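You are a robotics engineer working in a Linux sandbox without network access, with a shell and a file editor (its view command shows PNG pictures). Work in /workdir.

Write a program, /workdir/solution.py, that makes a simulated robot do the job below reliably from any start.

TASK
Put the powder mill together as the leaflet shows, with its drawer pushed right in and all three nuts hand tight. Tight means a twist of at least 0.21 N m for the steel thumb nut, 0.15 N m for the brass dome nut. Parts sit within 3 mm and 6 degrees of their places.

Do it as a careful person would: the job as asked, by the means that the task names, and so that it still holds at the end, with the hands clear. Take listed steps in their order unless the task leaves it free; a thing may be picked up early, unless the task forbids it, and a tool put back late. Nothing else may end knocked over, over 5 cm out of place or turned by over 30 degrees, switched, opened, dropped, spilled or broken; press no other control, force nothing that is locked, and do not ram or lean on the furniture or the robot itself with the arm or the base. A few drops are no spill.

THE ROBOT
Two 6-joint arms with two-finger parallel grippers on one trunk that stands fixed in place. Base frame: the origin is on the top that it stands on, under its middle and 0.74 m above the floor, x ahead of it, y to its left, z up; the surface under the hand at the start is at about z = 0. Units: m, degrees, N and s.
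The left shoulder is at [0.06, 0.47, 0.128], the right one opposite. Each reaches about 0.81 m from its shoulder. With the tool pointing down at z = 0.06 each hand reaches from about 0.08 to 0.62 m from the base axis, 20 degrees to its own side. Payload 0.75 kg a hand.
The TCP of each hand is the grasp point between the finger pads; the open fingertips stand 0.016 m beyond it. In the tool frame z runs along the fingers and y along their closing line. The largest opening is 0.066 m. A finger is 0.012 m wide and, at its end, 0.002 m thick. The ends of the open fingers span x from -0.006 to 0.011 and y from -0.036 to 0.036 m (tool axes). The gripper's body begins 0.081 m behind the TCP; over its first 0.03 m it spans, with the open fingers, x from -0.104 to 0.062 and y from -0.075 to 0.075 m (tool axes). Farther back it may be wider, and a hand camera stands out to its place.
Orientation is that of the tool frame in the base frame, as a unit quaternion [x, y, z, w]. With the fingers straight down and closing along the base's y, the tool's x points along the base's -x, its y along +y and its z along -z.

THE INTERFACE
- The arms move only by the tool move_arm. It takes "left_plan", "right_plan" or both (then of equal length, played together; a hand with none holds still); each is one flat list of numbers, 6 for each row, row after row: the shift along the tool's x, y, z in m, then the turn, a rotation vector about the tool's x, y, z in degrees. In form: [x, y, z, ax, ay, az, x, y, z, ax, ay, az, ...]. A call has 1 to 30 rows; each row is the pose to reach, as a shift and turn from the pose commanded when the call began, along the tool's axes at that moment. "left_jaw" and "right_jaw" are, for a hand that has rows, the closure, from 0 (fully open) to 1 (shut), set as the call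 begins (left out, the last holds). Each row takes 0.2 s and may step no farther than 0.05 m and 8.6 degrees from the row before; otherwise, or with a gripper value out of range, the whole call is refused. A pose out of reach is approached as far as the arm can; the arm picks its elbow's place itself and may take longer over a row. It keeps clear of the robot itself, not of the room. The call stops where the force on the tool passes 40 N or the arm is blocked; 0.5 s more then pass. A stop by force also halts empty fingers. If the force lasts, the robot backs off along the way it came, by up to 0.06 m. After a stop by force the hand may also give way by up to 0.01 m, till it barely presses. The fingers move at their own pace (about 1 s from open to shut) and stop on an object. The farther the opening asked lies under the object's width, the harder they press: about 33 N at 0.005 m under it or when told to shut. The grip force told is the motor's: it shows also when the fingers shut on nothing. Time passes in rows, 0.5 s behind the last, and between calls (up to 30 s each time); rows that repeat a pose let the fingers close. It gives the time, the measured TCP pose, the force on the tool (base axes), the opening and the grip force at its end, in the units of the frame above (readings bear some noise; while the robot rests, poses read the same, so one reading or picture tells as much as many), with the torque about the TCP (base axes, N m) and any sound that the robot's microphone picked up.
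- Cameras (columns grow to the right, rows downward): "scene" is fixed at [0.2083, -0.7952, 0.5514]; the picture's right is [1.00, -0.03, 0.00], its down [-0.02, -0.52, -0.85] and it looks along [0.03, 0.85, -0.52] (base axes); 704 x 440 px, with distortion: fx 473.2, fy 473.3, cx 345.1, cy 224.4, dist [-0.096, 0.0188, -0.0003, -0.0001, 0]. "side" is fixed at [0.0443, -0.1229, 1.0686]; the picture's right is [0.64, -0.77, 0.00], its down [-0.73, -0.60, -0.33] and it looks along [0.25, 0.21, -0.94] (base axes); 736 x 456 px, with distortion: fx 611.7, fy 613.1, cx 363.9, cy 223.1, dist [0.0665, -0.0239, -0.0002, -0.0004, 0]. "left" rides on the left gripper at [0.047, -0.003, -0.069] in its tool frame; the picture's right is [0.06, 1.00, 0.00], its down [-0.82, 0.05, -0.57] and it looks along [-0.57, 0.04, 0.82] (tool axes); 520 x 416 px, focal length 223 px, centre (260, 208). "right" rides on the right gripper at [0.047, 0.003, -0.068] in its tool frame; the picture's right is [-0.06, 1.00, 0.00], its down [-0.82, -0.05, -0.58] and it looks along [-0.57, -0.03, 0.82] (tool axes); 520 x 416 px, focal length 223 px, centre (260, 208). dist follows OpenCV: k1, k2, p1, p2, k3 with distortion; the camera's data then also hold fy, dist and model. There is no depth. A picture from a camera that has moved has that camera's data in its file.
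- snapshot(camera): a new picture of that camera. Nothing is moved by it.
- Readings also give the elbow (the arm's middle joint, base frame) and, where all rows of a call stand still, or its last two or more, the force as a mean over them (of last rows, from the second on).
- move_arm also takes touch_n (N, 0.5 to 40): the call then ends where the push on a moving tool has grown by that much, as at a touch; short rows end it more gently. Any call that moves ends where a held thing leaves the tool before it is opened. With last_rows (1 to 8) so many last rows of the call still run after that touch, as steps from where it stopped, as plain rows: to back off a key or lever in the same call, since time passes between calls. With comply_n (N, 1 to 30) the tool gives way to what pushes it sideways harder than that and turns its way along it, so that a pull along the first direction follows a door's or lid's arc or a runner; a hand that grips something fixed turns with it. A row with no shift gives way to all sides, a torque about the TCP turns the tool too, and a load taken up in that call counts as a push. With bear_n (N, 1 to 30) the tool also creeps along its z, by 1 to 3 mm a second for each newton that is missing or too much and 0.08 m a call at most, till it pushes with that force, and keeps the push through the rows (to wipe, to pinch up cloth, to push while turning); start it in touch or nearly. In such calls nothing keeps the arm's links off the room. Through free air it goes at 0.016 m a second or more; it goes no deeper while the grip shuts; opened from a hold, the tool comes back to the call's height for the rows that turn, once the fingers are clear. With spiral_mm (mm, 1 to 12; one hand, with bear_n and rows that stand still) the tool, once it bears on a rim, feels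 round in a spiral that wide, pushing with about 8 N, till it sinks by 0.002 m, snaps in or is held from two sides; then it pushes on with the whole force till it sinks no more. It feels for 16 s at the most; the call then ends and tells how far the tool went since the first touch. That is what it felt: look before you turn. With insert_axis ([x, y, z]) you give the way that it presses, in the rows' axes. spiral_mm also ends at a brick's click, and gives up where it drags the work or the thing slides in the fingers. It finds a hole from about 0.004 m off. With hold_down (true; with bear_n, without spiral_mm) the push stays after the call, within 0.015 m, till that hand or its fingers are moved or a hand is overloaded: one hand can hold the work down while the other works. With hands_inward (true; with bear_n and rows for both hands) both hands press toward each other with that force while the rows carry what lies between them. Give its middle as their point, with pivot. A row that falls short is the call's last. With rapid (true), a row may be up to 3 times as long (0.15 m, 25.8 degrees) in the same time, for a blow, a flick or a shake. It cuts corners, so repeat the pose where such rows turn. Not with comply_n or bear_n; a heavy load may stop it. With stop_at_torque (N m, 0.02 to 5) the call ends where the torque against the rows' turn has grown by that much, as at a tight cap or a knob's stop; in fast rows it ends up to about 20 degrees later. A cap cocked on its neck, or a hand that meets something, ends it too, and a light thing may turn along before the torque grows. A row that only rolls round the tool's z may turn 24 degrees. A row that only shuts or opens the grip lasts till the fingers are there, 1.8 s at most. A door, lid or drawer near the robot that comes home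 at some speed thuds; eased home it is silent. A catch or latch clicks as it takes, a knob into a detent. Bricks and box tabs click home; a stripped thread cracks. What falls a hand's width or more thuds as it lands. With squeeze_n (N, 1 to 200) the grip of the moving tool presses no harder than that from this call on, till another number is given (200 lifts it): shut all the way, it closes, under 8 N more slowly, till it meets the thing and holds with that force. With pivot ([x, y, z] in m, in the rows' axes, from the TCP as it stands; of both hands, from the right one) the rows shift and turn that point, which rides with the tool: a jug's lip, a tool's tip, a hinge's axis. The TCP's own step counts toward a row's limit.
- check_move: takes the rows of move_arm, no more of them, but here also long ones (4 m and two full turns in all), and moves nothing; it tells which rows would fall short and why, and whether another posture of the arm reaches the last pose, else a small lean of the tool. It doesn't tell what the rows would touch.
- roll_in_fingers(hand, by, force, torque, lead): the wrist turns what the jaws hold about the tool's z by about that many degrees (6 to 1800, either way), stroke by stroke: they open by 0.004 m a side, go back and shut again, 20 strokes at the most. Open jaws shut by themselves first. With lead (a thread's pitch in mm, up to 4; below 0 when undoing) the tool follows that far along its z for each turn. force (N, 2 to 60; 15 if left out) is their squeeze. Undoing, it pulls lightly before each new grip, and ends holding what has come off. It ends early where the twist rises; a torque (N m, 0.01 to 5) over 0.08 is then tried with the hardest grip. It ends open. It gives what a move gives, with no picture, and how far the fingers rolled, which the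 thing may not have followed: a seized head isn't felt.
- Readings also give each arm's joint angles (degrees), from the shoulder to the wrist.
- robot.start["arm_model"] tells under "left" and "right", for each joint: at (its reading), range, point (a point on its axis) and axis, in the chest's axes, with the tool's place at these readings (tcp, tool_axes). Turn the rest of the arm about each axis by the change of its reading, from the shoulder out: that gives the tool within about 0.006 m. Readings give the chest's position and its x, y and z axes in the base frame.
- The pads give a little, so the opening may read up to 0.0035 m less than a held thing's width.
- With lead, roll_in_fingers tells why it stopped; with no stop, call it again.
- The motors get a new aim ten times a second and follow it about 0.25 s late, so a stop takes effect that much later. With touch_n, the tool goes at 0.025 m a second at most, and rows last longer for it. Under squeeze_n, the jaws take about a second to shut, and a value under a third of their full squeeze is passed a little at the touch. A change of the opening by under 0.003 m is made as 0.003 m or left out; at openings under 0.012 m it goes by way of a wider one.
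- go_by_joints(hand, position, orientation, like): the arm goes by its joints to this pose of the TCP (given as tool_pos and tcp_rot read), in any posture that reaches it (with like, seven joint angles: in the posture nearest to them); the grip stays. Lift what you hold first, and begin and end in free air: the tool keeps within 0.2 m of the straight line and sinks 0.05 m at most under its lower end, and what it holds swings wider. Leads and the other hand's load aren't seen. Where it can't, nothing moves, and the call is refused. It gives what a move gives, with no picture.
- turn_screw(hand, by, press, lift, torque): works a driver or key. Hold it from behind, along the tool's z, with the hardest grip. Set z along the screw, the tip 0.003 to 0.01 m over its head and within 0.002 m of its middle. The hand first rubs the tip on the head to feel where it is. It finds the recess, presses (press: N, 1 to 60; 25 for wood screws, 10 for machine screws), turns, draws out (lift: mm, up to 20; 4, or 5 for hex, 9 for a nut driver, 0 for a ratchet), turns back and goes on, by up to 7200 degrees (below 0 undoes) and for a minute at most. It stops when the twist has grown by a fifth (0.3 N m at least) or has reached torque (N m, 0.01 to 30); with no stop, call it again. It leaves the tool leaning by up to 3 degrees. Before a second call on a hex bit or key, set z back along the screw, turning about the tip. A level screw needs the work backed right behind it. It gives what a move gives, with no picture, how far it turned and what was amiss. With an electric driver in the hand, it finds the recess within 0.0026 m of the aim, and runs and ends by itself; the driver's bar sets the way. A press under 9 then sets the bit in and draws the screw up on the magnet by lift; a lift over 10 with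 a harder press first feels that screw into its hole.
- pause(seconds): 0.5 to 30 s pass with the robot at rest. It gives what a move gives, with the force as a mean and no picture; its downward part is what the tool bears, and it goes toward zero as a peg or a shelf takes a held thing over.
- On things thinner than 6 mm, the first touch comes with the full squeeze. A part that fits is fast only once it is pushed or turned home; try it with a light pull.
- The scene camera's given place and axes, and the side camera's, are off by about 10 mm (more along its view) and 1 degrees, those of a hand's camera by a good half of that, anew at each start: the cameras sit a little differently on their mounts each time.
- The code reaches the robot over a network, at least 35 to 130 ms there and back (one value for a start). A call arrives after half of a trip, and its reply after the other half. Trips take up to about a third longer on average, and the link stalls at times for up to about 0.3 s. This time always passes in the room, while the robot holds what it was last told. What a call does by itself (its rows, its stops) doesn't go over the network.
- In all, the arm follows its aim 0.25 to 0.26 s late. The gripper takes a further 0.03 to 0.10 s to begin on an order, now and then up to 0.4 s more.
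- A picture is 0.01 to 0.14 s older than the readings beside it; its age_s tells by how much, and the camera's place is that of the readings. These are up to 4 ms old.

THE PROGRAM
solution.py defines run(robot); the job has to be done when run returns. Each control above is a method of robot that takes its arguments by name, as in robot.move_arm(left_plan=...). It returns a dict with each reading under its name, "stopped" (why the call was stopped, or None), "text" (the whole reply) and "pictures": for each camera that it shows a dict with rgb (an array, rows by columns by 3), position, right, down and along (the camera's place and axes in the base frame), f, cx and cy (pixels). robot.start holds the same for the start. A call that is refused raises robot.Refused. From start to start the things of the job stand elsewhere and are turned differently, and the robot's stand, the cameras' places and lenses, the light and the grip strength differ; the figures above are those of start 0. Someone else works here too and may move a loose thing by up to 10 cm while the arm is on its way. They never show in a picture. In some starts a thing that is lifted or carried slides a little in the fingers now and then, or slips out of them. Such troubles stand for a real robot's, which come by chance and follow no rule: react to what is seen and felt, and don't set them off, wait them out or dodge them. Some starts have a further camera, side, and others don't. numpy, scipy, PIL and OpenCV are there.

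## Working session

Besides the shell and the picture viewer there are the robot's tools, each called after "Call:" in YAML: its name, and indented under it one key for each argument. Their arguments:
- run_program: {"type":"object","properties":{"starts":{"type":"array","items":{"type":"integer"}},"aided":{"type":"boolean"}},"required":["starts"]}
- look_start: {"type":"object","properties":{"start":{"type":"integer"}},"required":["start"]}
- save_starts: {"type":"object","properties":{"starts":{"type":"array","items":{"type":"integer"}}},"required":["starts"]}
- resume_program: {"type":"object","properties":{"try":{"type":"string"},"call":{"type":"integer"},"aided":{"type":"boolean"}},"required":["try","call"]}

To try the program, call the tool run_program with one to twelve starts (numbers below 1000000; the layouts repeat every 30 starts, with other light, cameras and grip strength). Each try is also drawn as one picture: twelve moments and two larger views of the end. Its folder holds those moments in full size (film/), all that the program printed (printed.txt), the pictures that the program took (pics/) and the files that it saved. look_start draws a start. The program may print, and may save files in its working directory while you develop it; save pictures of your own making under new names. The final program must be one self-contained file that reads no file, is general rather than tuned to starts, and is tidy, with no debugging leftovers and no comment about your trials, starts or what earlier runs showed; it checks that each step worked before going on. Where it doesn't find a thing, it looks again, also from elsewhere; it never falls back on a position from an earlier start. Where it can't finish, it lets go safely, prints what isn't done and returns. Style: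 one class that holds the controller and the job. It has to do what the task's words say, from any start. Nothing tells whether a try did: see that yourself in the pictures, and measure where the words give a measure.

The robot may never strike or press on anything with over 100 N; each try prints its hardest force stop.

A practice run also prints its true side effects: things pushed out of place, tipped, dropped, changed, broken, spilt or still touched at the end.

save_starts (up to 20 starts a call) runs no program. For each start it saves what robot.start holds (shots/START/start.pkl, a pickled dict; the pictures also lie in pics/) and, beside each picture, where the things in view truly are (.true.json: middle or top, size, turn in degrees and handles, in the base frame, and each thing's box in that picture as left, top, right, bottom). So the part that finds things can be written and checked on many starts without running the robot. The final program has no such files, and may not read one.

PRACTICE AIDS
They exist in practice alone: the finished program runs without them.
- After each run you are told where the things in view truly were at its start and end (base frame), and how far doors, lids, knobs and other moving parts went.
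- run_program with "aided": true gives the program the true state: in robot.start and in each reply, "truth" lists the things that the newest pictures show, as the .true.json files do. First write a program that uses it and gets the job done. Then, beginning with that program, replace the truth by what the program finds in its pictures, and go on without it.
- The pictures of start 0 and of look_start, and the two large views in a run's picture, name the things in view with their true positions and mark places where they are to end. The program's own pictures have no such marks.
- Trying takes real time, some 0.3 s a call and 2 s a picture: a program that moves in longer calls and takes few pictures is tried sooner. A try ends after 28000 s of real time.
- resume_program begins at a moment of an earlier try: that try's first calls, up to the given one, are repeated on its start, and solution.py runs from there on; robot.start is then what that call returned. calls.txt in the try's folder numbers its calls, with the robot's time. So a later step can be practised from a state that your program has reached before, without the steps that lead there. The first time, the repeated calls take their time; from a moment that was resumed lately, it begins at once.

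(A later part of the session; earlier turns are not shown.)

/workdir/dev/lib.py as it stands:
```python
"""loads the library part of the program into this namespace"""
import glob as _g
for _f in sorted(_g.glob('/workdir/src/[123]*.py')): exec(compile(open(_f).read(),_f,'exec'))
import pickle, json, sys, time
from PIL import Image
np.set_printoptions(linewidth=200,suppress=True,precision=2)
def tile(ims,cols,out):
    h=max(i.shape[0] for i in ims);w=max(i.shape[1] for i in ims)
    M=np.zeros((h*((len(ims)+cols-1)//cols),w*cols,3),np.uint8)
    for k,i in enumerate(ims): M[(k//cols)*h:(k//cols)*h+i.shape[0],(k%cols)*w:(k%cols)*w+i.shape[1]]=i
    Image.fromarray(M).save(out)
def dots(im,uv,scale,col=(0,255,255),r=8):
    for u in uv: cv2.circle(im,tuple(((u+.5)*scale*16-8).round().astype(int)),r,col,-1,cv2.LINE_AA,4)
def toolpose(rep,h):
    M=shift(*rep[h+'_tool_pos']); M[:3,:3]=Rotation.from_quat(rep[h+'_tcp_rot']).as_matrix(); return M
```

```bash
cd /workdir/runs; awk '/===== start the drawer/{p=1} p' 041_start105/log.txt | cut -c1-190 | head -110
```

```text
===== start the drawer # 28
 take drawer right pinch [-20.   0.  24.] cost 0.0+1.0+1.5
  #30 fit drawer True a=[0.81] d=[ 4.1 -9.5  0.5 -0.1 -0.   0.6]
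    settle 1 err [-0.2  0.8  0.8] rot 0.3 elbow 114
  #32 fit drawer True a=[0.86] d=[ 1.2 -0.9  0.9  0.2  0.3 -0. ]
    settle 1 err [ 0.3 -0.4 -0.1] rot 0.3 elbow 116
  taken w 0.0549 true [-148.9   85.2    0. ] y-16 t0 est [-143.8   77.5   -0. ] y-16 t0.0
  #36 fit drawer True a=[0.81] d=[-0.2 -2.4  0.9  0.9  0.1  0.9]
     load true [-149.8   85.4   31. ] y-16 t0 est [-144.7   75.5   31.1] y-15 t0.8 w 0.0549
  #38 fit mill True a=[0.52] d=[-1.4 -7.1  0.8 -0.6 -0.1 -0.1]
  #38 fit drawer True a=[0.75] d=[ 0.1 -0.2  0.1 -0.3 -0.2 -0.1]
     load true [-112.4    8.4   19. ] y-0 t5 est [-105.9    7.8   23.8] y0 t4.6 w 0.0549
    settle 1 err [-0.2 -0.3  0.5] rot 0.1 elbow 122
  #40 fit drawer True a=[0.74] d=[-0.  -0.1 -0.  -0.1 -0.  -0. ]
     load true [-114.     1.6   11. ] y-0 t5 est [-107.5   -0.3   15.9] y-0 t5.0 w 0.0549
  press left -0.1 F [-3.0, -2.6, 5.7] off [ 0.4  0.5 -0.1 -0.2  0.   0. ]
  press left -1.4 F [-7.0, -9.5, -0.6] off [ 1.5 -0.2 -0.9  0.1 -0.3  0.1]
  press left 0.7 F [-8.9, -8.6, 2.4] off [-0.7  0.8  0.   0.1 -0.   0.1]
  #54 fit drawer True a=[0.64 0.63 0.63] d=[ 0.6 -0.3  0.3 -0.3 -0.9 -0.5]
     load true [-74.9   1.7   8. ] y-1 t1 est [-69.4   0.1   8.8] y-1 t0.4 w 0.0549
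  let go drawer w 0.0549
== checkpoint 03 call 56 t=88.3
===== push the drawer in # 56
 take drawer right pinch [-59.    0.   18.8] cost 1.1+1.3+2.5
  #58 fit drawer True a=[0.84] d=[-2.4 -0.2  0.1  0.   0.  -0.2]
    settle 1 err [-0.3 -0.8 -0.3] rot 0.2 elbow 135
  #60 fit drawer True a=[0.83] d=[-0.1 -0.1  0.2  0.   0.   0. ]
    settle 1 err [0.7 0.1 0.3] rot 0.4 elbow 137
  taken w 0.015 true [-73.2   0.4   7. ] y-0 t1 est [-71.8   0.5   7.7] y-1 t0.0
  #63 fit drawer True a=[0.82] d=[ 0.7 -0.9  1.   0.6 -0.5  1.5]
     load true [-73.2   0.4   7. ] y-0 t1 est [-70.   -0.    9.1] y0 t0.8 w 0.015
  #64 move_arm {'stopped': 'stopped in row 2 (right hand): the held thing left the tool; the commanded pose is now the measured one'}
  let go drawer w 0.0
!! #64 push the drawer in: the drawer slipped out of the fingers
push the drawer in: the drawer slipped out of the fingers
  #74 fit mill True a=[0.74] d=[-1.2  4.3 -0.   0.4  0.2  0.1]
  #76 fit mill True a=[0.73] d=[ 2.8  3.8  1.2  0.4 -0.3  0.1]
 located ring burr[401.   1.] hopper[191.  77.] bridge bar[ 257. -447.] thumb nut 1[ 334. -326.] thumb nut 2[ 461. -395.] collar[ 482. -549.] crank[420. -96.] dome nut[ 408. -551.] missing [
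 take drawer right pinch [-59.    0.   18.8] cost 1.1+1.3+2.5
  #94 fit drawer True a=[0.67] d=[ 4.1 -1.9  0.1 -0.  -0.1 -2.8]
    settle 1 err [-0.  -0.1  0.6] rot 0.4 elbow 134
  #96 fit drawer True a=[0.63 0.63] d=[ 0.2 -0.1  0.1  0.  -0.  -0.3]
    settle 1 err [-0.7 -0.6 -0.6] rot 0.2 elbow 136
!! #98 push the drawer in: the fingers missed the drawer
push the drawer in: the fingers missed the drawer
  #104 fit mill True a=[0.77] d=[-0.4 -2.1  0.6 -0.1  0.  -0.2]
  #108 fit mill True a=[0.74] d=[-1.6  3.4 -0.2  0.3  0.2  0.1]
  #110 fit mill True a=[0.69] d=[ 2.1  3.7  1.2  0.4 -0.3  0.1]
 located ring burr[400.   2.] hopper[191.  77.] bridge bar[ 257. -447.] thumb nut 1[ 334. -326.] thumb nut 2[ 460. -394.] collar[ 480. -549.] crank[420. -95.] dome nut[ 407. -551.] missing [
 take drawer right pinch [-59.    0.   18.8] cost 1.8+1.3+2.5
  #139 fit drawer True a=[0.66] d=[ 2.1 -2.8  0.3  0.  -0.  -1.3]
    settle 1 err [ 0.3 -0.6 -0.8] rot 0.5 elbow 133
  #141 fit drawer True a=[0.64 0.65] d=[ 0.3 -0.3  0.   0.   0.   0.2]
    settle 1 err [-0.5 -0.8 -1.4] rot 0.3 elbow 136
!! #143 push the drawer in: the fingers missed the drawer
push the drawer in: the fingers missed the drawer
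  #153 fit mill True a=[0.77] d=[-1.2  3.8  0.   0.3  0.1  0.2]
  #155 fit mill True a=[0.69] d=[ 2.3  3.1  1.   0.3 -0.3  0.1]
 located ring burr[401.   1.] hopper[191.  77.] bridge bar[ 257. -447.] thumb nut 1[ 460. -394.] thumb nut 2[ 333. -326.] collar[ 480. -548.] crank[420. -96.] dome nut[ 407. -551.] missing [
 take drawer right pinch [-59.    0.   18.8] cost 2.1+1.3+2.5
  #184 fit drawer True a=[0.65] d=[3.4 0.9 0.2 0.1 0.  3.8]
    settle 1 err [ 0.1 -0.9 -0.7] rot 0.2 elbow 135
  #186 fit drawer True a=[0.6  0.61] d=[ 0.2 -0.2  0.   0.   0.   0.1]
    settle 1 err [-0.1  0.1  0.1] rot 0.4 elbow 137
!! #188 push the drawer in: the fingers missed the drawer
push the drawer in: the fingers missed the drawer
  #198 fit mill True a=[0.72] d=[-1.7  2.8 -0.4  0.2  0.2  0.1]
  #200 fit mill True a=[0.69] d=[ 1.7  3.1  1.   0.3 -0.2  0.1]
 located ring burr[401.   1.] hopper[191.  78.] bridge bar[ 256. -447.] thumb nut 1[ 333. -326.] thumb nut 2[ 460. -394.] collar[ 480. -549.] crank[420. -96.] dome nut[ 407. -552.] missing [
 take drawer right pinch [-59.    0.   18.8] cost 1.1+1.3+2.5
  #229 fit drawer True a=[0.64 0.65] d=[ 2.1  0.5  0.1 -0.  -0.  -0.9]
    settle 1 err [ 0.6 -0.9 -1.2] rot 0.4 elbow 134
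  #231 fit drawer True a=[0.61 0.63] d=[ 0.3 -0.   0.   0.  -0.  -0. ]
    settle 1 err [-0.1 -0.7 -1. ] rot 0.3 elbow 136
!! #233 push the drawer in: the fingers missed the drawer
push the drawer in: the fingers missed the drawer
  #243 fit mill True a=[0.75] d=[-1.2  3.8 -0.2  0.3  0.1  0.2]
  #245 fit mill True a=[0.71] d=[ 2.4  2.7  1.   0.3 -0.3  0.1]
 located ring burr[400.   1.] hopper[191.  77.] bridge bar[ 256. -447.] thumb nut 1[ 460. -394.] thumb nut 2[ 333. -326.] collar[ 480. -549.] crank[420. -96.] dome nut[ 406. -551.] missing [
 take drawer right pinch [-59.    0.   18.8] cost 4.0+1.4+2.7
  #274 fit drawer True a=[0.61 0.6 ] d=[ 2.2  0.8  0.1 -0.  -0.  -0.4]
    settle 1 err [ 0.5 -0.3 -2. ] rot 0.3 elbow 137
  #276 fit drawer True a=[0.57 0.58] d=[ 0.  -0.   0.   0.   0.  -0.2]
    settle 1 err [-0.4  0.8  0.1] rot 0.1 elbow 139
!! #278 push the drawer in: the fingers missed the drawer
push the drawer in: the fingers missed the drawer
  #288 fit mill True a=[0.72] d=[-1.4  2.6 -0.   0.2  0.2  0.1]
  #290 fit mill True a=[0.71] d=[ 1.4  3.   0.8  0.3 -0.2  0.2]
 located ring burr[401.   1.] hopper[191.  78.] bridge bar[ 256. -447.] thumb nut 1[ 333. -326.] thumb nut 2[ 460. -394.] collar[ 479. -549.] crank[420. -96.] dome nut[ 406. -552.] missing [
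 take drawer right pinch [-59.    0.   18.8] cost 4.5+1.4+2.7
  #319 fit drawer True a=[0.6  0.61] d=[1.4 0.4 0.1 0.  0.  0.4]
    settle 1 err [ 0.6 -0.9 -1. ] rot 0.2 elbow 137
  #321 fit drawer True a=[0.58 0.6 ] d=[ 0.1 -0.1  0.   0.   0.  -0.1]
    settle 1 err [-0.9 -0.1 -0.7] rot 0.4 elbow 139
!! #323 push the drawer in: the fingers missed the drawer
push the drawer in: the fingers missed the drawer
  #333 fit mill True a=[0.77] d=[-1.6  2.9 -0.2  0.3  0.2  0.1]
  #335 fit mill True a=[0.72] d=[ 1.4  3.2  0.8  0.3 -0.2  0.1]
 located ring burr[401.   0.] hopper[191.  77.] bridge bar[ 256. -448.] thumb nut 1[ 459. -395.] thumb nut 2[ 332. -327.] collar[ 479. -549.] crank[420. -97.] dome nut[ 407. -552.] missing [
 take drawer right pinch [-59.    0.   18.8] cost 1.6+2.8+4.0
  #363 fit mill True a=[0.75] d=[-3.9  3.9 -2.4  0.4  0.4  0.4]
  #363 fit drawer True a=[0.47 0.46] d=[-4.3 -3.3 -0.2 -0.  -0.1 -3.4]
    settle 1 err [-0.   0.8  0.1] rot 0.3 elbow 136
  #365 fit drawer True a=[0.45 0.44] d=[-1.5 -0.1 -0.3 -0.  -0.  -0.5]
    settle 1 err [-0.4 -0.1 -0.6] rot 0.2 elbow 138
!! #367 push the drawer in: the fingers missed the drawer
push the drawer in: the fingers missed the drawer
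  #373 fit mill True a=[0.75] d=[ 0.4 -2.3  0.5 -0.2 -0.1 -0.1]
  #377 fit mill True a=[0.73] d=[-1.3  2.1 -0.   0.2  0.2  0. ]
  #379 fit mill True a=[0.72] d=[ 1.2  2.5  0.7  0.2 -0.2  0.1]
```

```bash
cd /workdir/runs; for d in 039_* 041_* 03[3-8]_*; do f=$d/log.txt; [ -f $f ] || continue; awk '/===== push the drawer/{p=1} /===== put in the ring/{p=0} p' $f | grep -E "taken|!!" | head -2| sed "s/^/$d/" | cut -c1-170; done 2>/dev/null; sed -n 1,80p /workdir/src/10_head.py
```

```text
039_start81  taken w 0.0167 true [-68.8   0.6   8. ] y-1 t0 est [-66.5  -0.    7.7] y0 t0.0
039_start82  taken w 0.0165 true [-68.9   0.9   8. ] y0 t0 est [-67.9  -0.5   7.7] y0 t0.0
039_start83  taken w 0.0165 true [-65.9  -2.2   8. ] y1 t0 est [-67.2  -1.5   7.7] y0 t0.0
039_start84  taken w 0.0167 true [-70.8   0.6   8. ] y0 t0 est [-68.   -0.6   7.7] y0 t0.0
039_start85  taken w 0.0166 true [-67.5  -0.1   8. ] y0 t0 est [-68.3   0.2   7.7] y0 t0.0
039_start86  taken w 0.0166 true [-66.   -1.5   8. ] y0 t0 est [-68.3   0.    7.7] y-0 t0.0
039_start87  taken w 0.0168 true [-70.3   0.    8. ] y0 t0 est [-67.6   0.2   7.7] y0 t0.0
039_start88  taken w 0.0166 true [-69.2  -0.7   8. ] y-0 t0 est [-67.4  -1.3   7.7] y0 t0.0
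039_start89  taken w 0.0164 true [-65.2  -1.2   8. ] y1 t0 est [-67.2  -1.7   7.7] y-0 t0.0
039_start92  taken w 0.0166 true [-64.7   0.2   8. ] y-0 t0 est [-66.9   0.3   7.7] y-0 t0.0
039_start93  taken w 0.0165 true [-67.4  -0.2   8. ] y0 t0 est [-68.6   0.9   7.7] y1 t0.0
041_start1000  taken w 0.0165 true [-70.9   0.8   8. ] y-1 t0 est [-67.5   0.2   7.7] y0 t0.0
041_start1009  taken w 0.0165 true [-68.4   0.2   8. ] y0 t0 est [-65.9  -0.1   7.7] y0 t0.0
041_start101  taken w 0.0164 true [-67.2  -1.    8. ] y1 t0 est [-67.5  -1.2   7.7] y0 t0.0
041_start103  taken w 0.0166 true [-69.2  -0.1   8. ] y-0 t0 est [-68.3  -1.    7.7] y0 t0.0
041_start105  taken w 0.015 true [-73.2   0.4   7. ] y-0 t1 est [-71.8   0.5   7.7] y-1 t0.0
041_start105!! #64 push the drawer in: the drawer slipped out of the fingers
041_start107  taken w 0.0168 true [-65.8  -0.7   8. ] y-0 t0 est [-68.9  -0.4   7.7] y-0 t0.0
041_start94  taken w 0.0165 true [-69.9   1.5   8. ] y-1 t0 est [-68.2   1.3   7.7] y-0 t0.0
041_start95  taken w 0.0164 true [-67.8  -0.9   8. ] y0 t0 est [-68.4  -0.5   7.7] y0 t0.0
041_start96  taken w 0.0166 true [-68.1  -0.2   8. ] y-1 t0 est [-69.1   1.2   7.7] y-0 t0.0
041_start97  taken w 0.0167 true [-69.3  -1.1   8. ] y-1 t0 est [-68.4  -0.9   7.7] y0 t0.0
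041_start98  taken w 0.0164 true [-70.6   1.2   8. ] y-1 t0 est [-68.    0.1   7.7] y-0 t0.0
041_start99  taken w 0.0168 true [-68.8   0.2   8. ] y-0 t0 est [-68.4   0.7   7.7] y-0 t0.0
033_start43  taken w 0.0166 true [-68.   -0.8   8. ] y1 t0 est [-67.3  -1.2   7.7] y0 t0.0
033_start55  taken w 0.0163 true [-66.5  -0.1   8. ] y0 t0 est [-67.5   0.5   7.7] y-0 t0.0
033_start56  taken w 0.0165 true [-64.8  -0.6   8. ] y0 t0 est [-66.2   0.3   7.7] y-0 t0.0
033_start57  taken w 0.0165 true [-69.3   0.8   8. ] y-1 t0 est [-66.8  -0.4   7.7] y0 t0.0
033_start59  taken w 0.0165 true [-66.  -0.   8.] y1 t0 est [-68.    0.1   7.7] y0 t0.0
033_start60  taken w 0.0166 true [-67.9  -0.3   8. ] y0 t0 est [-66.4   0.7   7.7] y0 t0.0
033_start61  taken w 0.0166 true [-66.3  -0.7   8. ] y0 t0 est [-67.2  -0.2   7.7] y0 t0.0
033_start62  taken w 0.0166 true [-66.7   0.4   8. ] y-0 t0 est [-67.5   0.8   7.7] y0 t0.0
033_start63  taken w 0.0166 true [-66.   -1.9   8. ] y0 t0 est [-66.8  -1.4   7.7] y0 t0.0
033_start64  taken w 0.0166 true [-69.8   0.5   8. ] y-1 t0 est [-67.6  -0.2   7.7] y-0 t0.0
033_start66  taken w 0.0166 true [-67.1  -1.    8. ] y-0 t0 est [-67.8  -0.3   7.7] y-0 t0.0
033_start71  taken w 0.0165 true [-67.6   0.8   8. ] y0 t0 est [-68.8   1.4   7.7] y-0 t0.0
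035_start72  taken w 0.0163 true [-67.8   0.8   8. ] y-0 t0 est [-68.6   1.1   7.7] y0 t0.0
035_start73  taken w 0.0166 true [-68.3   1.    8. ] y-0 t0 est [-67.9   0.7   7.7] y0 t0.0
035_start74  taken w 0.0165 true [-71.1   0.    8. ] y-0 t0 est [-68.5  -1.3   7.7] y0 t0.0
035_start75  taken w 0.0164 true [-68.9   1.4   8. ] y-0 t0 est [-66.6   0.4   7.7] y0 t0.0
035_start76  taken w 0.0167 true [-67.6   0.5   8. ] y0 t0 est [-66.3  -0.1   7.7] y1 t0.0
035_start77  taken w 0.0164 true [-64.8  -0.8   8. ] y-0 t0 est [-66.7  -0.4   7.7] y-0 t0.0
035_start78  taken w 0.0164 true [-66.1   1.    8. ] y-0 t0 est [-67.3   1.2   7.7] y0 t0.0
035_start79  taken w 0.0165 true [-69.5   1.1   8. ] y0 t0 est [-67.6   0.6   7.7] y1 t0.0
037_start80  taken w 0.0166 true [-69.    0.6   8. ] y1 t0 est [-68.9  -0.4   7.7] y0 t0.0
037_start81  taken w 0.0167 true [-69.8   0.7   8. ] y-0 t0 est [-67.4  -0.2   7.7] y0 t0.0
037_start82  taken w 0.0165 true [-69.9   1.8   8. ] y-1 t0 est [-67.6   0.7   7.7] y-0 t0.0
037_start83  taken w 0.0165 true [-67.   -0.4   8. ] y-0 t0 est [-68.6   0.4   7.7] y-0 t0.0
037_start83!! #92 push the drawer in: the left arm fell short: stopped in row 7 (left hand): the force on the tool passed its limit at 40 N (the readings are from after t
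037_start84  taken w 0.0167 true [-69.8   0.3   8. ] y-1 t0 est [-67.2  -0.4   7.7] y0 t0.0
037_start85  taken w 0.0166 true [-66.5  -1.1   8. ] y0 t0 est [-67.7  -0.5   7.7] y0 t0.0
037_start86  taken w 0.0166 true [-67.8  -0.    8. ] y1 t0 est [-68.9   0.5   7.7] y-0 t0.0
037_start87  taken w 0.0168 true [-70.3  -1.    8. ] y0 t0 est [-67.5  -0.9   7.7] y0 t0.0
037_start88  taken w 0.0166 true [-70.4   0.1   9. ] y-0 t0 est [-68.5  -0.8   7.7] y1 t0.0
037_start89  taken w 0.0164 true [-66.  -0.   8.] y1 t0 est [-67.8  -0.5   7.7] y-0 t0.0
037_start90  taken w 0.0168 true [-68.9  -0.1   8. ] y1 t0 est [-68.    0.1   7.7] y0 t0.0
037_start91  taken w 0.0167 true [-68.3  -0.8   8. ] y0 t0 est [-68.4  -0.1   7.7] y-0 t0.0
038_start90  taken w 0.0168 true [-67.9  -0.1   8. ] y1 t0 est [-66.4  -0.5   7.7] y0 t0.0
"""Puts the powder mill together with two arms and their hand cameras.

One Kalman filter holds the errors of both arms, the mounts of their cameras and the pose of
every thing. It is fed by fitting the edges of known shapes to the pictures; the mill, which is
screwed to the bench, serves as the calibration target. Grasps and paths are chosen against a
height map of the bench. Lengths are in metres and angles in degrees; shapes are drawn in mm.
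"""
import functools
import itertools
from types import SimpleNamespace as Record

import cv2
import numpy as np
from scipy.linalg import block_diag
from scipy.ndimage import gaussian_filter1d
from scipy.optimize import linear_sum_assignment
from scipy.sparse.csgraph import dijkstra
from scipy.spatial.transform import Rotation

MM = 0.001
UP = np.array([0, 0, 1])


class Mishap(Exception):
    """A step has gone wrong, and may be tried again."""


# ---------------------------------------------------------------------------- poses

def shift(x=0.0, y=0.0, z=0.0):
    pose = np.eye(4)
    pose[:3, 3] = x, y, z
    return pose


def turn(axis, degrees):
    """A rotation about the axis 'x', 'y' or 'z'."""
    i, j = {'x': (1, 2), 'y': (2, 0), 'z': (0, 1)}[axis]
    pose = np.eye(4)
    pose[i, i] = pose[j, j] = np.cos(np.radians(degrees))
    pose[j, i] = np.sin(np.radians(degrees))
    pose[i, j] = -pose[j, i]
    return pose


def twist(vector):
    """The pose for a shift and a rotation vector."""
    pose = shift(*vector[:3])
    pose[:3, :3] = cv2.Rodrigues(np.radians(vector[3:]))[0]
    return pose


def untwist(pose):
    return np.r_[pose[:3, 3], Rotation.from_matrix(pose[:3, :3]).as_rotvec(degrees=True)]


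def inverse(pose):
    return np.linalg.inv(pose)


def apply(pose, points):
    return points @ pose[:3, :3].T + pose[:3, 3]


def heading(pose):
    """The direction of a pose's x axis on the bench."""
    return np.degrees(np.arctan2(pose[1, 0], pose[0, 0]))


def wrapped(degrees):
    return (degrees + 180) % 360 - 180


def tilt(pose):
    """The angle between a pose's z axis and the vertical."""
    return np.degrees(np.arccos(np.clip(pose[2, 2], -1, 1)))


def gap(a, b):
    """How far apart two poses are, with a turn counted by the arc at 0.1 m."""
```

```bash
cd /workdir/runs; head -40 041_start105/log.txt | cut -c1-220; ls 041_start105 041_start105/ov | head -60; cat ../dev/harness.py; cat ../dev/ov3.py; cat ../dev/ov4.py
```

```text
===== find the cameras # 0
== checkpoint 01 call 4 t=1.5
===== look over the bench # 4
  #6 fit mill True a=[0.73] d=[-7.5 -7.9  7.9  0.2  1.4 -1.3]
  #8 fit mill True a=[0.69] d=[ 4.9  1.6  0.6 -0.1 -0.  -0. ]
  #10 fit mill True a=[0.76] d=[-3.9  6.8 -0.2  0.5  0.6  0.1]
  #12 fit mill True a=[0.7] d=[ 2.5  4.5  1.7  0.3 -0.2  0.1]
  #16 fit mill True a=[0.69] d=[ 0.5 -3.4 -1.  -0.2  0.3 -0.1]
  #18 fit mill True a=[0.64] d=[-4.8  7.1  1.2 -0.   2.2  2.3]
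  #26 fit mill True a=[0.63] d=[-0.7  1.9 -3.3  0.2  0.1 -0. ]
  #28 fit mill True a=[0.55] d=[ 2.2 -0.9  3.  -0.2 -0.   0. ]
  #6 fit mill True a=[0.74] d=[-0.3 -2.5  0.8 -0.1 -0.  -0.2]
  #10 fit mill True a=[0.76] d=[-1.9  3.9 -0.6  0.3  0.2  0.2]
  #12 fit mill True a=[0.7] d=[ 2.   2.9  1.1  0.3 -0.2  0.1]
 located stand[314.  97.] drawer[ 172. -127.] ring burr[400.   0.] hopper[191.  77.] bridge bar[ 255. -448.] thumb nut 1[ 459. -395.] thumb nut 2[ 333. -327.] collar[ 479. -550.] crank[420. -97.] dome nut[ 406. -552.] mi
== checkpoint 02 call 28 t=32.1
===== start the drawer # 28
 take drawer right pinch [-20.   0.  24.] cost 0.0+1.0+1.5
  #30 fit drawer True a=[0.81] d=[ 4.1 -9.5  0.5 -0.1 -0.   0.6]
    settle 1 err [-0.2  0.8  0.8] rot 0.3 elbow 114
  #32 fit drawer True a=[0.86] d=[ 1.2 -0.9  0.9  0.2  0.3 -0. ]
    settle 1 err [ 0.3 -0.4 -0.1] rot 0.3 elbow 116
  taken w 0.0549 true [-148.9   85.2    0. ] y-16 t0 est [-143.8   77.5   -0. ] y-16 t0.0
  #36 fit drawer True a=[0.81] d=[-0.2 -2.4  0.9  0.9  0.1  0.9]
     load true [-149.8   85.4   31. ] y-16 t0 est [-144.7   75.5   31.1] y-15 t0.8 w 0.0549
  #38 fit mill True a=[0.52] d=[-1.4 -7.1  0.8 -0.6 -0.1 -0.1]
  #38 fit drawer True a=[0.75] d=[ 0.1 -0.2  0.1 -0.3 -0.2 -0.1]
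     load true [-112.4    8.4   19. ] y-0 t5 est [-105.9    7.8   23.8] y0 t4.6 w 0.0549
    settle 1 err [-0.2 -0.3  0.5] rot 0.1 elbow 122
  #40 fit drawer True a=[0.74] d=[-0.  -0.1 -0.  -0.1 -0.  -0. ]
     load true [-114.     1.6   11. ] y-0 t5 est [-107.5   -0.3   15.9] y-0 t5.0 w 0.0549
  press left -0.1 F [-3.0, -2.6, 5.7] off [ 0.4  0.5 -0.1 -0.2  0.   0. ]
  press left -1.4 F [-7.0, -9.5, -0.6] off [ 1.5 -0.2 -0.9  0.1 -0.3  0.1]
  press left 0.7 F [-8.9, -8.6, 2.4] off [-0.7  0.8  0.   0.1 -0.   0.1]
  #54 fit drawer True a=[0.64 0.63 0.63] d=[ 0.6 -0.3  0.3 -0.3 -0.9 -0.5]
     load true [-74.9   1.7   8. ] y-1 t1 est [-69.4   0.1   8.8] y-1 t0.4 w 0.0549
  let go drawer w 0.0549
== checkpoint 03 call 56 t=88.3
===== push the drawer in # 56
 take drawer right pinch [-59.    0.   18.8] cost 1.1+1.3+2.5
041_start105:
calls.txt
ck_01.pkl
ck_02.pkl
ck_03.pkl
film
film.png
lags.pkl
log.txt
ov
pics
printed.txt
solution.py

041_start105/ov:
0006.pkl
0008.pkl
0010.pkl
0012.pkl
0014.pkl
0016.pkl
0018.pkl
0020.pkl
0022.pkl
0024.pkl
0026.pkl
0028.pkl
0030.pkl
0032.pkl
0036.pkl
0038.pkl
0040.pkl
0054.pkl
0058.pkl
0060.pkl
0063.pkl
0070.pkl
0072.pkl
0074.pkl
0076.pkl
0078.pkl
0080.pkl
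0082.pkl
0084.pkl
0086.pkl
0088.pkl
0090.pkl
0092.pkl
0094.pkl
0096.pkl
0104.pkl
0106.pkl
0108.pkl
0110.pkl
0112.pkl
0114.pkl
0116.pkl
0118.pkl
0121.pkl
0123.pkl
import pickle, os, time, traceback
from PIL import Image
np.set_printoptions(linewidth=200,suppress=True,precision=2)
U=np.array([1000,1000,1000,1,1,1.])
RESUME=None; VERBOSE=1; OVERLAY=True; MAXCALLS=1100; UNTIL=99; import sys
class Spy:
    def __init__(s,robot,n=0): s.r=robot; s.n=n; s.start=robot.start; s.Refused=robot.Refused; s.truth=robot.start.get('truth'); s.last=robot.start; s.wall={}; s.seen={}
    def __getattr__(s,k):
        f=getattr(s.r,k)
        def call(**a):
            s.n+=1
            if s.n>MAXCALLS: raise SystemExit('too many calls')
            t0=time.time(); rep=f(**a); w=s.wall.setdefault(k,[0,0]); w[0]+=1; w[1]+=time.time()-t0
            if rep.get('truth'): s.truth=rep['truth']
            if 't' in rep: s.last=rep
            extra={x:v for x,v in rep.items() if not x.startswith(('left_','right_','chest','stopped in','stops so far')) and x not in('text','pictures','truth','t','taken') and 'allow a turn' not in x and v is not None}
            if extra: print(f'  #{s.n} {k}',str(extra)[:200])
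            return rep
        return call
NAMES={'powder drawer':'drawer','ring burr':'ring burr','burr spindle':'spindle','brass hopper':'hopper','green bridge bar':'bridge bar','cream spacer collar':'collar','red crank':'crank','steel thumb nut':'thumb nut','brass dome nut':'dome nut'}
def truepose(t):
    k=NAMES[t['name']]; x,y=t['centre'][:2]; z=t['foot_top_z'][0]; yaw=t['yaw']
    if k=='drawer': return shift(x,y,z)@turn('z',yaw+90)@shift(x=.0087)
    if k=='crank': return shift(x,y,z)@turn('z',yaw)@shift(x=-.0367)
    return shift(x,y,z)@turn('z',yaw)
class Dev(MillAssembly):
    def __init__(s,robot):
        if RESUME:
            d=pickle.load(open(RESUME,'rb')); n=d.pop('n'); s.__dict__.update(d); s.robot=Spy(robot,n)
            for t in s.things.values():
                if t.kind in SHAPES: t.shape=SHAPES[t.kind]
        else: super().__init__(Spy(robot))
        s.pic=None
    def checkpoint(s,tag):
        d={k:v for k,v in s.__dict__.items() if k not in('robot','pic')}; d['n']=s.robot.n
        sh={n:t.shape for n,t in s.things.items()}
        for t in s.things.values():
            if t.kind in SHAPES: t.shape=None
        pickle.dump(d,open(f'ck_{tag}.pkl','wb'))
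        for n,t in s.things.items(): t.shape=sh[n]
        print(f'== checkpoint {tag} call {s.robot.n} t={s.robot.last["t"]}',flush=True)
    def fit(s,thing,picture,moved):
        r=super().fit(thing,picture,moved); s.fits.append(r.agreement); return r
    fits=[]
    def find(s,thing,picture,*a,**k):
        p0=inverse(s.pose(picture.arm.camera,picture))@s.pose(thing,picture); s.fits=[]
        r=super().find(thing,picture,*a,**k)
        d=untwist(inverse(p0)@inverse(s.pose(picture.arm.camera,picture))@s.pose(thing,picture))*U
        if max(s.fits)>-1 and (thing.name!='mill' or not r or np.abs(d).max()>2):
            print(f'  #{getattr(picture,"n",s.robot.n)} fit {thing.name} {r} a={np.round(s.fits,2)} d={np.round(d,1)}')
        return r
    def look(s,arm):
        s.flush(); s.pic=super().look(arm); s.pic.n=s.robot.n; return s.pic
    def send(s,*a,**k):
        s.flush(); return super().send(*a,**k)
    def flush(s):
        p,s.pic=s.pic,None
        if p is None or not OVERLAY: return
        C=inverse(s.pose(p.arm.camera,p)); sc=[(t.shape,C@s.pose(t,p)) for t in s.things.values()]
        os.makedirs('ov',exist_ok=True)
        E=[project(p,apply(M,visible_edges(p,sh,M,sc[:k]+sc[k+1:])[0])) for k,(sh,M) in enumerate(sc)]
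        pickle.dump(dict(rgb=p.rgb,free=np.packbits(p.free),focal=p.focal,edges=np.vstack([np.empty((0,2))]+E),poses={n:(t.kind,M) for (n,t),(_,M) in zip(s.things.items(),sc)},cam=inverse(C),tool=s.pose(p.arm,p),joints=p.joints[p.arm.name],arm=p.arm.name,width=p.width,truth=s.robot.truth),open(f'ov/{p.n:04d}.pkl','wb'))
    def report(s):
        for a in s.arms: print(a.name,'base',s.state[a.slot[:6]]*U,'off',s.state[a.slot[6:12]],'eye',s.state[a.camera.slot]*U,'trim',a.trim)
    def truth(s,kind):
        for t in s.robot.truth or []:
            if NAMES.get(t["name"])==kind and (kind!="thumb nut" or t["centre"][2]>.012):
                m=inverse(s.pose(s.things['mill'])) if 'mill' in s.things else np.eye(4)
                print('  truth',kind,'mill frame',np.round(apply(m,np.array(t['centre']))*1000,1),'z',t['foot_top_z'],'yaw',round(t['yaw']-heading(inverse(m)),1),'tilt',t['tilt'])
def guarded(d,f):
    out=sys.stdout; sys.stdout=open('log.txt','w',buffering=1); t0=time.time(); c0=time.process_time()
    try: f(d)
    except (Exception,SystemExit): traceback.print_exc(file=sys.stdout); print('!! crashed',traceback.format_exc().splitlines()[-1])
    pickle.dump(getattr(d,'lags',[]),open('lags.pkl','wb'))
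    d.flush(); print('!! calls',d.robot.n,'steps',getattr(d,'done',0),f'wall {time.time()-t0:.0f} cpu {time.process_time()-c0:.0f}',{k:(v[0],round(v[1])) for k,v in d.robot.wall.items()})
    sys.stdout.close(); sys.stdout=out
    print(*[l[3:130] for l in open('log.txt').read().splitlines() if l.startswith('!!')][-7:],sep='\n')
"""ov3.py scale cols run:n ... : marked only"""
import sys,pickle,numpy as np,cv2
from lib import tile,dots
ims=[]; sc=float(sys.argv[1])
for a in sys.argv[3:]:
    run,n=a.split(':'); d=pickle.load(open(f'/workdir/runs/{run}/ov/{int(n):04d}.pkl','rb')); im=cv2.resize(d['rgb'],None,fx=sc,fy=sc,interpolation=cv2.INTER_CUBIC)
    dots(im,d['edges'],sc,r=7); cv2.putText(im,a,(5,20),0,.6,(255,255,0),2); ims.append(im)
tile(ims,int(sys.argv[2]),'/workdir/tmp/a.png')
"""ov4.py scale x0,y0,x1,y1 run:n ... : crops, plain over marked"""
import sys,pickle,numpy as np,cv2
from lib import tile,dots
A=[];B=[]; sc=float(sys.argv[1]); x0,y0,x1,y1=map(int,sys.argv[2].split(','))
for a in sys.argv[3:]:
    run,n=a.split(':'); d=pickle.load(open(f'/workdir/runs/{run}/ov/{int(n):04d}.pkl','rb')); im=cv2.resize(d['rgb'][y0:y1,x0:x1],None,fx=sc,fy=sc,interpolation=cv2.INTER_CUBIC); im=(255*(im/255)**.75).astype(np.uint8); A.append(im.copy())
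    dots(im,d['edges']-[x0,y0],sc,r=9); cv2.putText(im,a,(5,20),0,.6,(255,255,0),2); B.append(im)
tile(A+B,len(A),'/workdir/tmp/a.png')
```

```bash
cd /workdir/dev; cat lib.py | head -60; sed -n 80,180p ../src/10_head.py; cat ../src/30_vision.py; ls ../runs/041_start105/pics | head
```

```text
"""loads the library part of the program into this namespace"""
import glob as _g
for _f in sorted(_g.glob('/workdir/src/[123]*.py')): exec(compile(open(_f).read(),_f,'exec'))
import pickle, json, sys, time
from PIL import Image
np.set_printoptions(linewidth=200,suppress=True,precision=2)
def tile(ims,cols,out):
    h=max(i.shape[0] for i in ims);w=max(i.shape[1] for i in ims)
    M=np.zeros((h*((len(ims)+cols-1)//cols),w*cols,3),np.uint8)
    for k,i in enumerate(ims): M[(k//cols)*h:(k//cols)*h+i.shape[0],(k%cols)*w:(k%cols)*w+i.shape[1]]=i
    Image.fromarray(M).save(out)
def dots(im,uv,scale,col=(0,255,255),r=8):
    for u in uv: cv2.circle(im,tuple(((u+.5)*scale*16-8).round().astype(int)),r,col,-1,cv2.LINE_AA,4)
def toolpose(rep,h):
    M=shift(*rep[h+'_tool_pos']); M[:3,:3]=Rotation.from_quat(rep[h+'_tcp_rot']).as_matrix(); return M
    """How far apart two poses are, with a turn counted by the arc at 0.1 m."""
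    return np.linalg.norm(a[:3, 3] - b[:3, 3]) + 0.07 * np.linalg.norm(a[:3, :3] - b[:3, :3])


def spread(x, y, z, about_x, about_y, about_z):
    """The covariance of a pose, from deviations in mm and degrees."""
    return np.diag([x * MM, y * MM, z * MM, about_x, about_y, about_z]) ** 2


def spread_of(pose, covariance):
    """The covariance of a pose that rides on a frame with the given covariance."""
    back = pose[:3, :3].T
    lever = np.radians(np.cross(np.eye(3), pose[:3, 3]).T)
    carry = np.block([[back, back @ lever], [np.zeros((3, 3)), back]])
    return carry @ covariance @ carry.T


# ---------------------------------------------------------------------------- the arms

SIDES = {'left': 1, 'right': -1}
SHOULDER = np.array([0.06, 0.47, 0.128])
UPPER_ARM = np.array([0.0596, 0.0, 0.3])
FOREARM = 0.3
HAND = 0.1997
JOINT_RANGE = np.array([[-171, 171], [-100, 66], [24, 174], [-170, 170], [-100, 122], [-170, 170]])
JOINT_LAG = np.array([[-0.2, -0.15, -0.44, -0.11, -0.26, -0.16], [0.22, 0.42, 0.31, 0.1, 0.21, 0.26]])
LAG_PER_REACH = np.array([[0, -5.16, -1.16, 0, 0, 0], [0, -1.39, -0.46, 0, 0, 0]])
EASY_BEND = 34
FINE_JOINTS = np.array([0.1, 1, 0, 1, 1, 0])
OPENING = 0.066
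FINGERTIP = 0.016
PAD = shift(x=3 * MM, z=9 * MM)
DOWN = turn('y', 180)


def shoulder(side):
    return SHOULDER * [1, side, 1]


def arm_links(side, joints):
    """The poses of the elbow, the wrist and the TCP."""
    waist, lift, bend, swivel, pitch, roll = joints
    elbow = (shift(*shoulder(side)) @ turn('z', -side * waist) @ turn('y', lift)
             @ shift(*UPPER_ARM) @ turn('y', bend))
    wrist = elbow @ shift(z=FOREARM) @ turn('z', -side * swivel) @ turn('y', pitch)
    return elbow, wrist, wrist @ turn('z', -side * roll) @ shift(z=HAND)


def arm_joints(side, tool):
    """The joint angles for a pose of the TCP; the elbow is straight where that is too far."""
    x, y, z = tool[:3, 3] - HAND * tool[:3, 2] - shoulder(side)
    upper, crook = np.linalg.norm(UPPER_ARM), np.arctan2(UPPER_ARM[0], UPPER_ARM[2])
    cosine = np.clip((x * x + y * y + z * z - upper ** 2 - FOREARM ** 2) / (2 * upper * FOREARM), -1, 1)
    fold = np.arccos(cosine)
    inner = np.arctan2(FOREARM * np.sin(fold), upper + FOREARM * cosine)
    waist, lift, bend = np.degrees(
        [np.arctan2(y, x), np.arctan2(np.hypot(x, y), z) - inner - crook, fold + crook])
    rest = (turn('z', waist) @ turn('y', lift + bend)).T @ tool
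    swivel, roll = np.degrees([np.arctan2(rest[1, 2], rest[0, 2]),
                               np.arctan2(rest[2, 1], -rest[2, 0])])
    return np.array([-side * waist, lift, bend, -side * swivel, tilt(rest), -side * roll])


def in_range(joints, beyond=0):
    return bool(np.all((joints > JOINT_RANGE[:, 0] - beyond) & (joints < JOINT_RANGE[:, 1] + beyond)))


def joint_lag(side, joints):
    """How far the aims lead the joints, as these turn back and forth against friction and weight."""
    wrist = arm_links(side, joints)[1]
    return JOINT_LAG + LAG_PER_REACH * np.linalg.norm(wrist[:2, 3] - shoulder(side)[:2])


def body_room(side, joints):
    """Roughly how far the hand is from where the robot stops it, near the trunk or the arm's foot."""
    hand = apply(arm_links(side, joints)[2], np.array([(0, 30, -30), (0, -30, -30), (-11, 0, -120)]) * MM)
    body = np.array([(0, 0, 0.068), (*shoulder(side)[:2], 0.035)])
    radii = np.add.outer([0.03, 0.03, 0.07], [0.045, 0.114])
    return np.min(np.linalg.norm(hand[:, None] - body, axis=2) - radii)


def joints_toward(place_of, joints, goal, shares, slack):
    """Joint angles that take place_of(joints) close to a goal nearby, each turning by its share."""
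    here = place_of(joints)
    slopes = np.transpose([place_of(joints + step) - here for step in np.diag(shares)])
    return joints + shares * (slopes.T @ inverse(slopes @ slopes.T + np.eye(3) * slack ** 2) @ (goal - here))


def subdivide(side, path, stride, swing):
    """A joint path with no step of the TCP longer than stride or wider than swing."""
    result = [path[0]]
    for start, end in zip(path, path[1:]):
        for count in itertools.count(1):
            piece = np.linspace(start, end, count + 1)
            tools = [arm_links(side, joints)[2] for joints in piece]
            steps = np.array([untwist(inverse(a) @ b) for a, b in zip(tools, tools[1:])])
            if np.all(np.linalg.norm(steps.reshape(-1, 2, 3), axis=2) < [stride, swing]):
                break
        result.extend(piece[1:])
    return result


# ---------------------------------------------------------------------------- pictures

def camera_pose(shot):
    pose = shift(*shot['position'])
    pose[:3, :3] = Rotation.from_matrix(np.c_[shot['right'], shot['down'], shot['along']]).as_matrix()
    return pose


def direction_field(image):
    """The direction of the edges at each pixel, as the cosine and sine of twice its angle."""
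    smooth = cv2.GaussianBlur(image, (0, 0), 0.7)
    dx, dy = cv2.Sobel(smooth, -1, 1, 0) / 8, cv2.Sobel(smooth, -1, 0, 1) / 8
    field = np.dstack([(dx * dx - dy * dy).sum(2), (2 * dx * dy).sum(2)])
    return field / ((dx * dx + dy * dy).sum(2, keepdims=True) + 40)


def doubled(normals):
    """Unit vectors in the form that a direction field has."""
    return np.c_[normals[:, 0] ** 2 - normals[:, 1] ** 2, 2 * normals[:, 0] * normals[:, 1]]


def develop(shot):
    """A picture with its light and its field of edge directions, sharp and blurred."""
    light = cv2.GaussianBlur(shot['rgb'].astype(np.float32) ** 2, (0, 0), 0.6)
    field = direction_field(np.sqrt(light))
    return Record(rgb=shot['rgb'], light=light, field=field,
                  coarse=cv2.GaussianBlur(field, (0, 0), 1.8), focal=shot['f'],
                  centre=np.array([shot['cx'], shot['cy']]) - 0.5,
                  free=np.ones(light.shape[:2], np.uint8))


def project(picture, points):
    """Pixels of points in the camera's frame."""
    return points[..., :2] / np.maximum(points[..., 2:], 0.002) * picture.focal + picture.centre


def sample(image, pixels, mode=cv2.INTER_LINEAR):
    """The image at a table of pixels; zero outside it."""
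    return cv2.remap(image, pixels.astype(np.float32), None, mode)


def blank(mask, picture, points):
    """Clears in a mask the convex hull of points that are given in the camera's frame."""
    pixels = project(picture, points[points[:, 2] > 0]).clip(-3e4, 3e4).round().astype(np.int32)
    if len(pixels):
        cv2.fillConvexPoly(mask, cv2.convexHull(pixels), 0)


def visible_edges(picture, body, pose, others=()):
    """Points on a shape's edges that the camera sees, and their normals in the picture.

    The poses of the shape and of the others that may hide it are in the camera's frame.
    """
    eye = inverse(pose)[:3, 3]
    edges = [(body.points, body.strides)]
    edges += [edge for s in body.solids if s.kind == 'lathe' for edge in contour(s, eye)]
    points, strides = (np.vstack(part) for part in zip(*edges))
    seen = apply(pose, points)
    pixels = project(picture, seen)
    step = project(picture, apply(pose, points + strides)) - pixels
    length = np.linalg.norm(step, axis=1)
    height, width = picture.free.shape
    good = (seen[:, 2] > 0.02) & np.all((pixels > 4) & (pixels < [width - 5, height - 5]), 1)
    good &= length * seen[:, 2] > 0.25 * EDGE_STEP * picture.focal
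    good &= np.diff(np.cumsum(length * good) // 2.5, prepend=-1) > 0
    index = np.flatnonzero(good)
    column, row = pixels[index].round().astype(int).T
    index = index[picture.free[row, column] > 0]
    for other, place in [(body, pose), *others]:
        back = inverse(place)
        index = index[~hidden(other, apply(back, seen[index]), back[:3, 3])]
    return points[index], step[index][:, ::-1] * [-1, 1] / length[index, None]


def edge_slopes(picture, pose, points):
    """How the points' pixels move with each of the six coordinates of a twist of the pose."""
    steps = np.diag([MM] * 3 + [0.5] * 3) * 0.01
    pixels = project(picture, apply(pose, points))
    return np.stack([(project(picture, apply(pose @ twist(step), points)) - pixels) / step.sum()
                     for step in steps], -1)


def edge_agreement(picture, field, pose, twists, points, normals):
    """For each twist of the pose: how well the picture's edges run along the shape's, -1 to 1."""
    turns = Rotation.from_rotvec(twists[:, 3:], degrees=True).as_matrix()
    moved = points @ turns.transpose(0, 2, 1) + twists[:, None, :3]
    return (sample(field, project(picture, apply(pose, moved))) * doubled(normals)).sum(2).mean(1)


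def search_pose(picture, pose, doubt, points, normals, random):
    """The twist, within the covariance doubt, that best lays the edges on the picture."""
    few = slice(None, None, 1 + len(points) // 160)
    points, normals = points[few], normals[few]
    slopes = edge_slopes(picture, pose, points)
    gain = np.einsum('nij,nik->jk', slopes, slopes) / len(points)
    values, axes = np.linalg.eigh(doubt)
    root = axes * np.sqrt(np.maximum(values, 0))
    pixels, mixes = np.linalg.eigh(root.T @ gain @ root)
    root, pixels = root @ mixes, np.sqrt(np.maximum(pixels, 1e-9))
    count = int(np.clip(np.prod(1 + 1.5 * pixels) * 8, 200, 6000))
    tries = 1.3 * random.standard_normal((count, 6)) * np.minimum(pixels, 1)
    tries[0] = 0
    for field, scatter in ((picture.coarse, 2.0), (picture.coarse, 1.0), (picture.field, 0.5),
                           (picture.field, 0.0)):
        score = edge_agreement(picture, field, pose, tries @ root.T, points, normals)
        best = tries[np.argsort(0.004 * (tries ** 2).sum(1) - score)[:15]]
        noise = random.standard_normal((20, 15, 6)) * np.minimum(scatter / pixels, pixels).clip(0, 0.6)
        tries = np.vstack([best, (best + noise).reshape(-1, 6)])
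    return root @ best[0]


def nearest_edges(picture, pixels, normals, reach):
    """The distance along each normal to the best edge within reach, and how clear that is."""
    along = np.arange(-reach - 1, reach + 1.25, 0.5)
    rays = pixels[:, None] + along[:, None] * normals[:, None]
    across = (normals[:, ::-1] * [1, -1])[:, None]
    light = sum(sample(picture.light, rays + k * across) for k in (-1.2, 0, 1.2)) / 3
    level = np.sqrt(gaussian_filter1d(light.mean(2), 8, axis=1, mode='nearest'))[:, 1:-1]
    slope = np.linalg.norm(light[:, 2:] - light[:, :-2], axis=2) / (2 * level + 20)
    left, middle, right = slope[:, :-2], slope[:, 1:-1], slope[:, 2:]
    along = along[2:-2]
    merit = ((middle >= left) & (middle > right) & (middle > 3)) * np.sqrt(np.minimum(middle, 40))
    merit = merit * np.exp(-0.5 * (along / (0.6 * reach)) ** 2)
    peak = np.arange(len(pixels)), merit.argmax(1)
    bend = np.minimum(left[peak] - 2 * middle[peak] + right[peak], -1e-6)
    offset = along[peak[1]] + np.clip(0.25 * (left[peak] - right[peak]) / bend, -0.5, 0.5)
    return offset, (merit[peak] > 0) * np.minimum(middle[peak] / 15, 1)


def edge_evidence(picture, pose, points, normals, reach):
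    """What the picture says about a twist of the pose, as information matrix and vector."""
    offset, weight = nearest_edges(picture, project(picture, apply(pose, points)), normals, reach)
    rows = np.einsum('ni,nij->nj', normals, edge_slopes(picture, pose, points))
    weight = weight / (1 + (offset / (0.35 * reach)) ** 2) / (1 + len(points) / 100) / 0.6 ** 2
    return rows.T * weight @ rows, rows.T * weight @ offset

000_left.json
000_left.png
000_right.json
000_right.png
000_scene.json
000_scene.png
000_side.json
000_side.png
003_left.json
003_left.png
```

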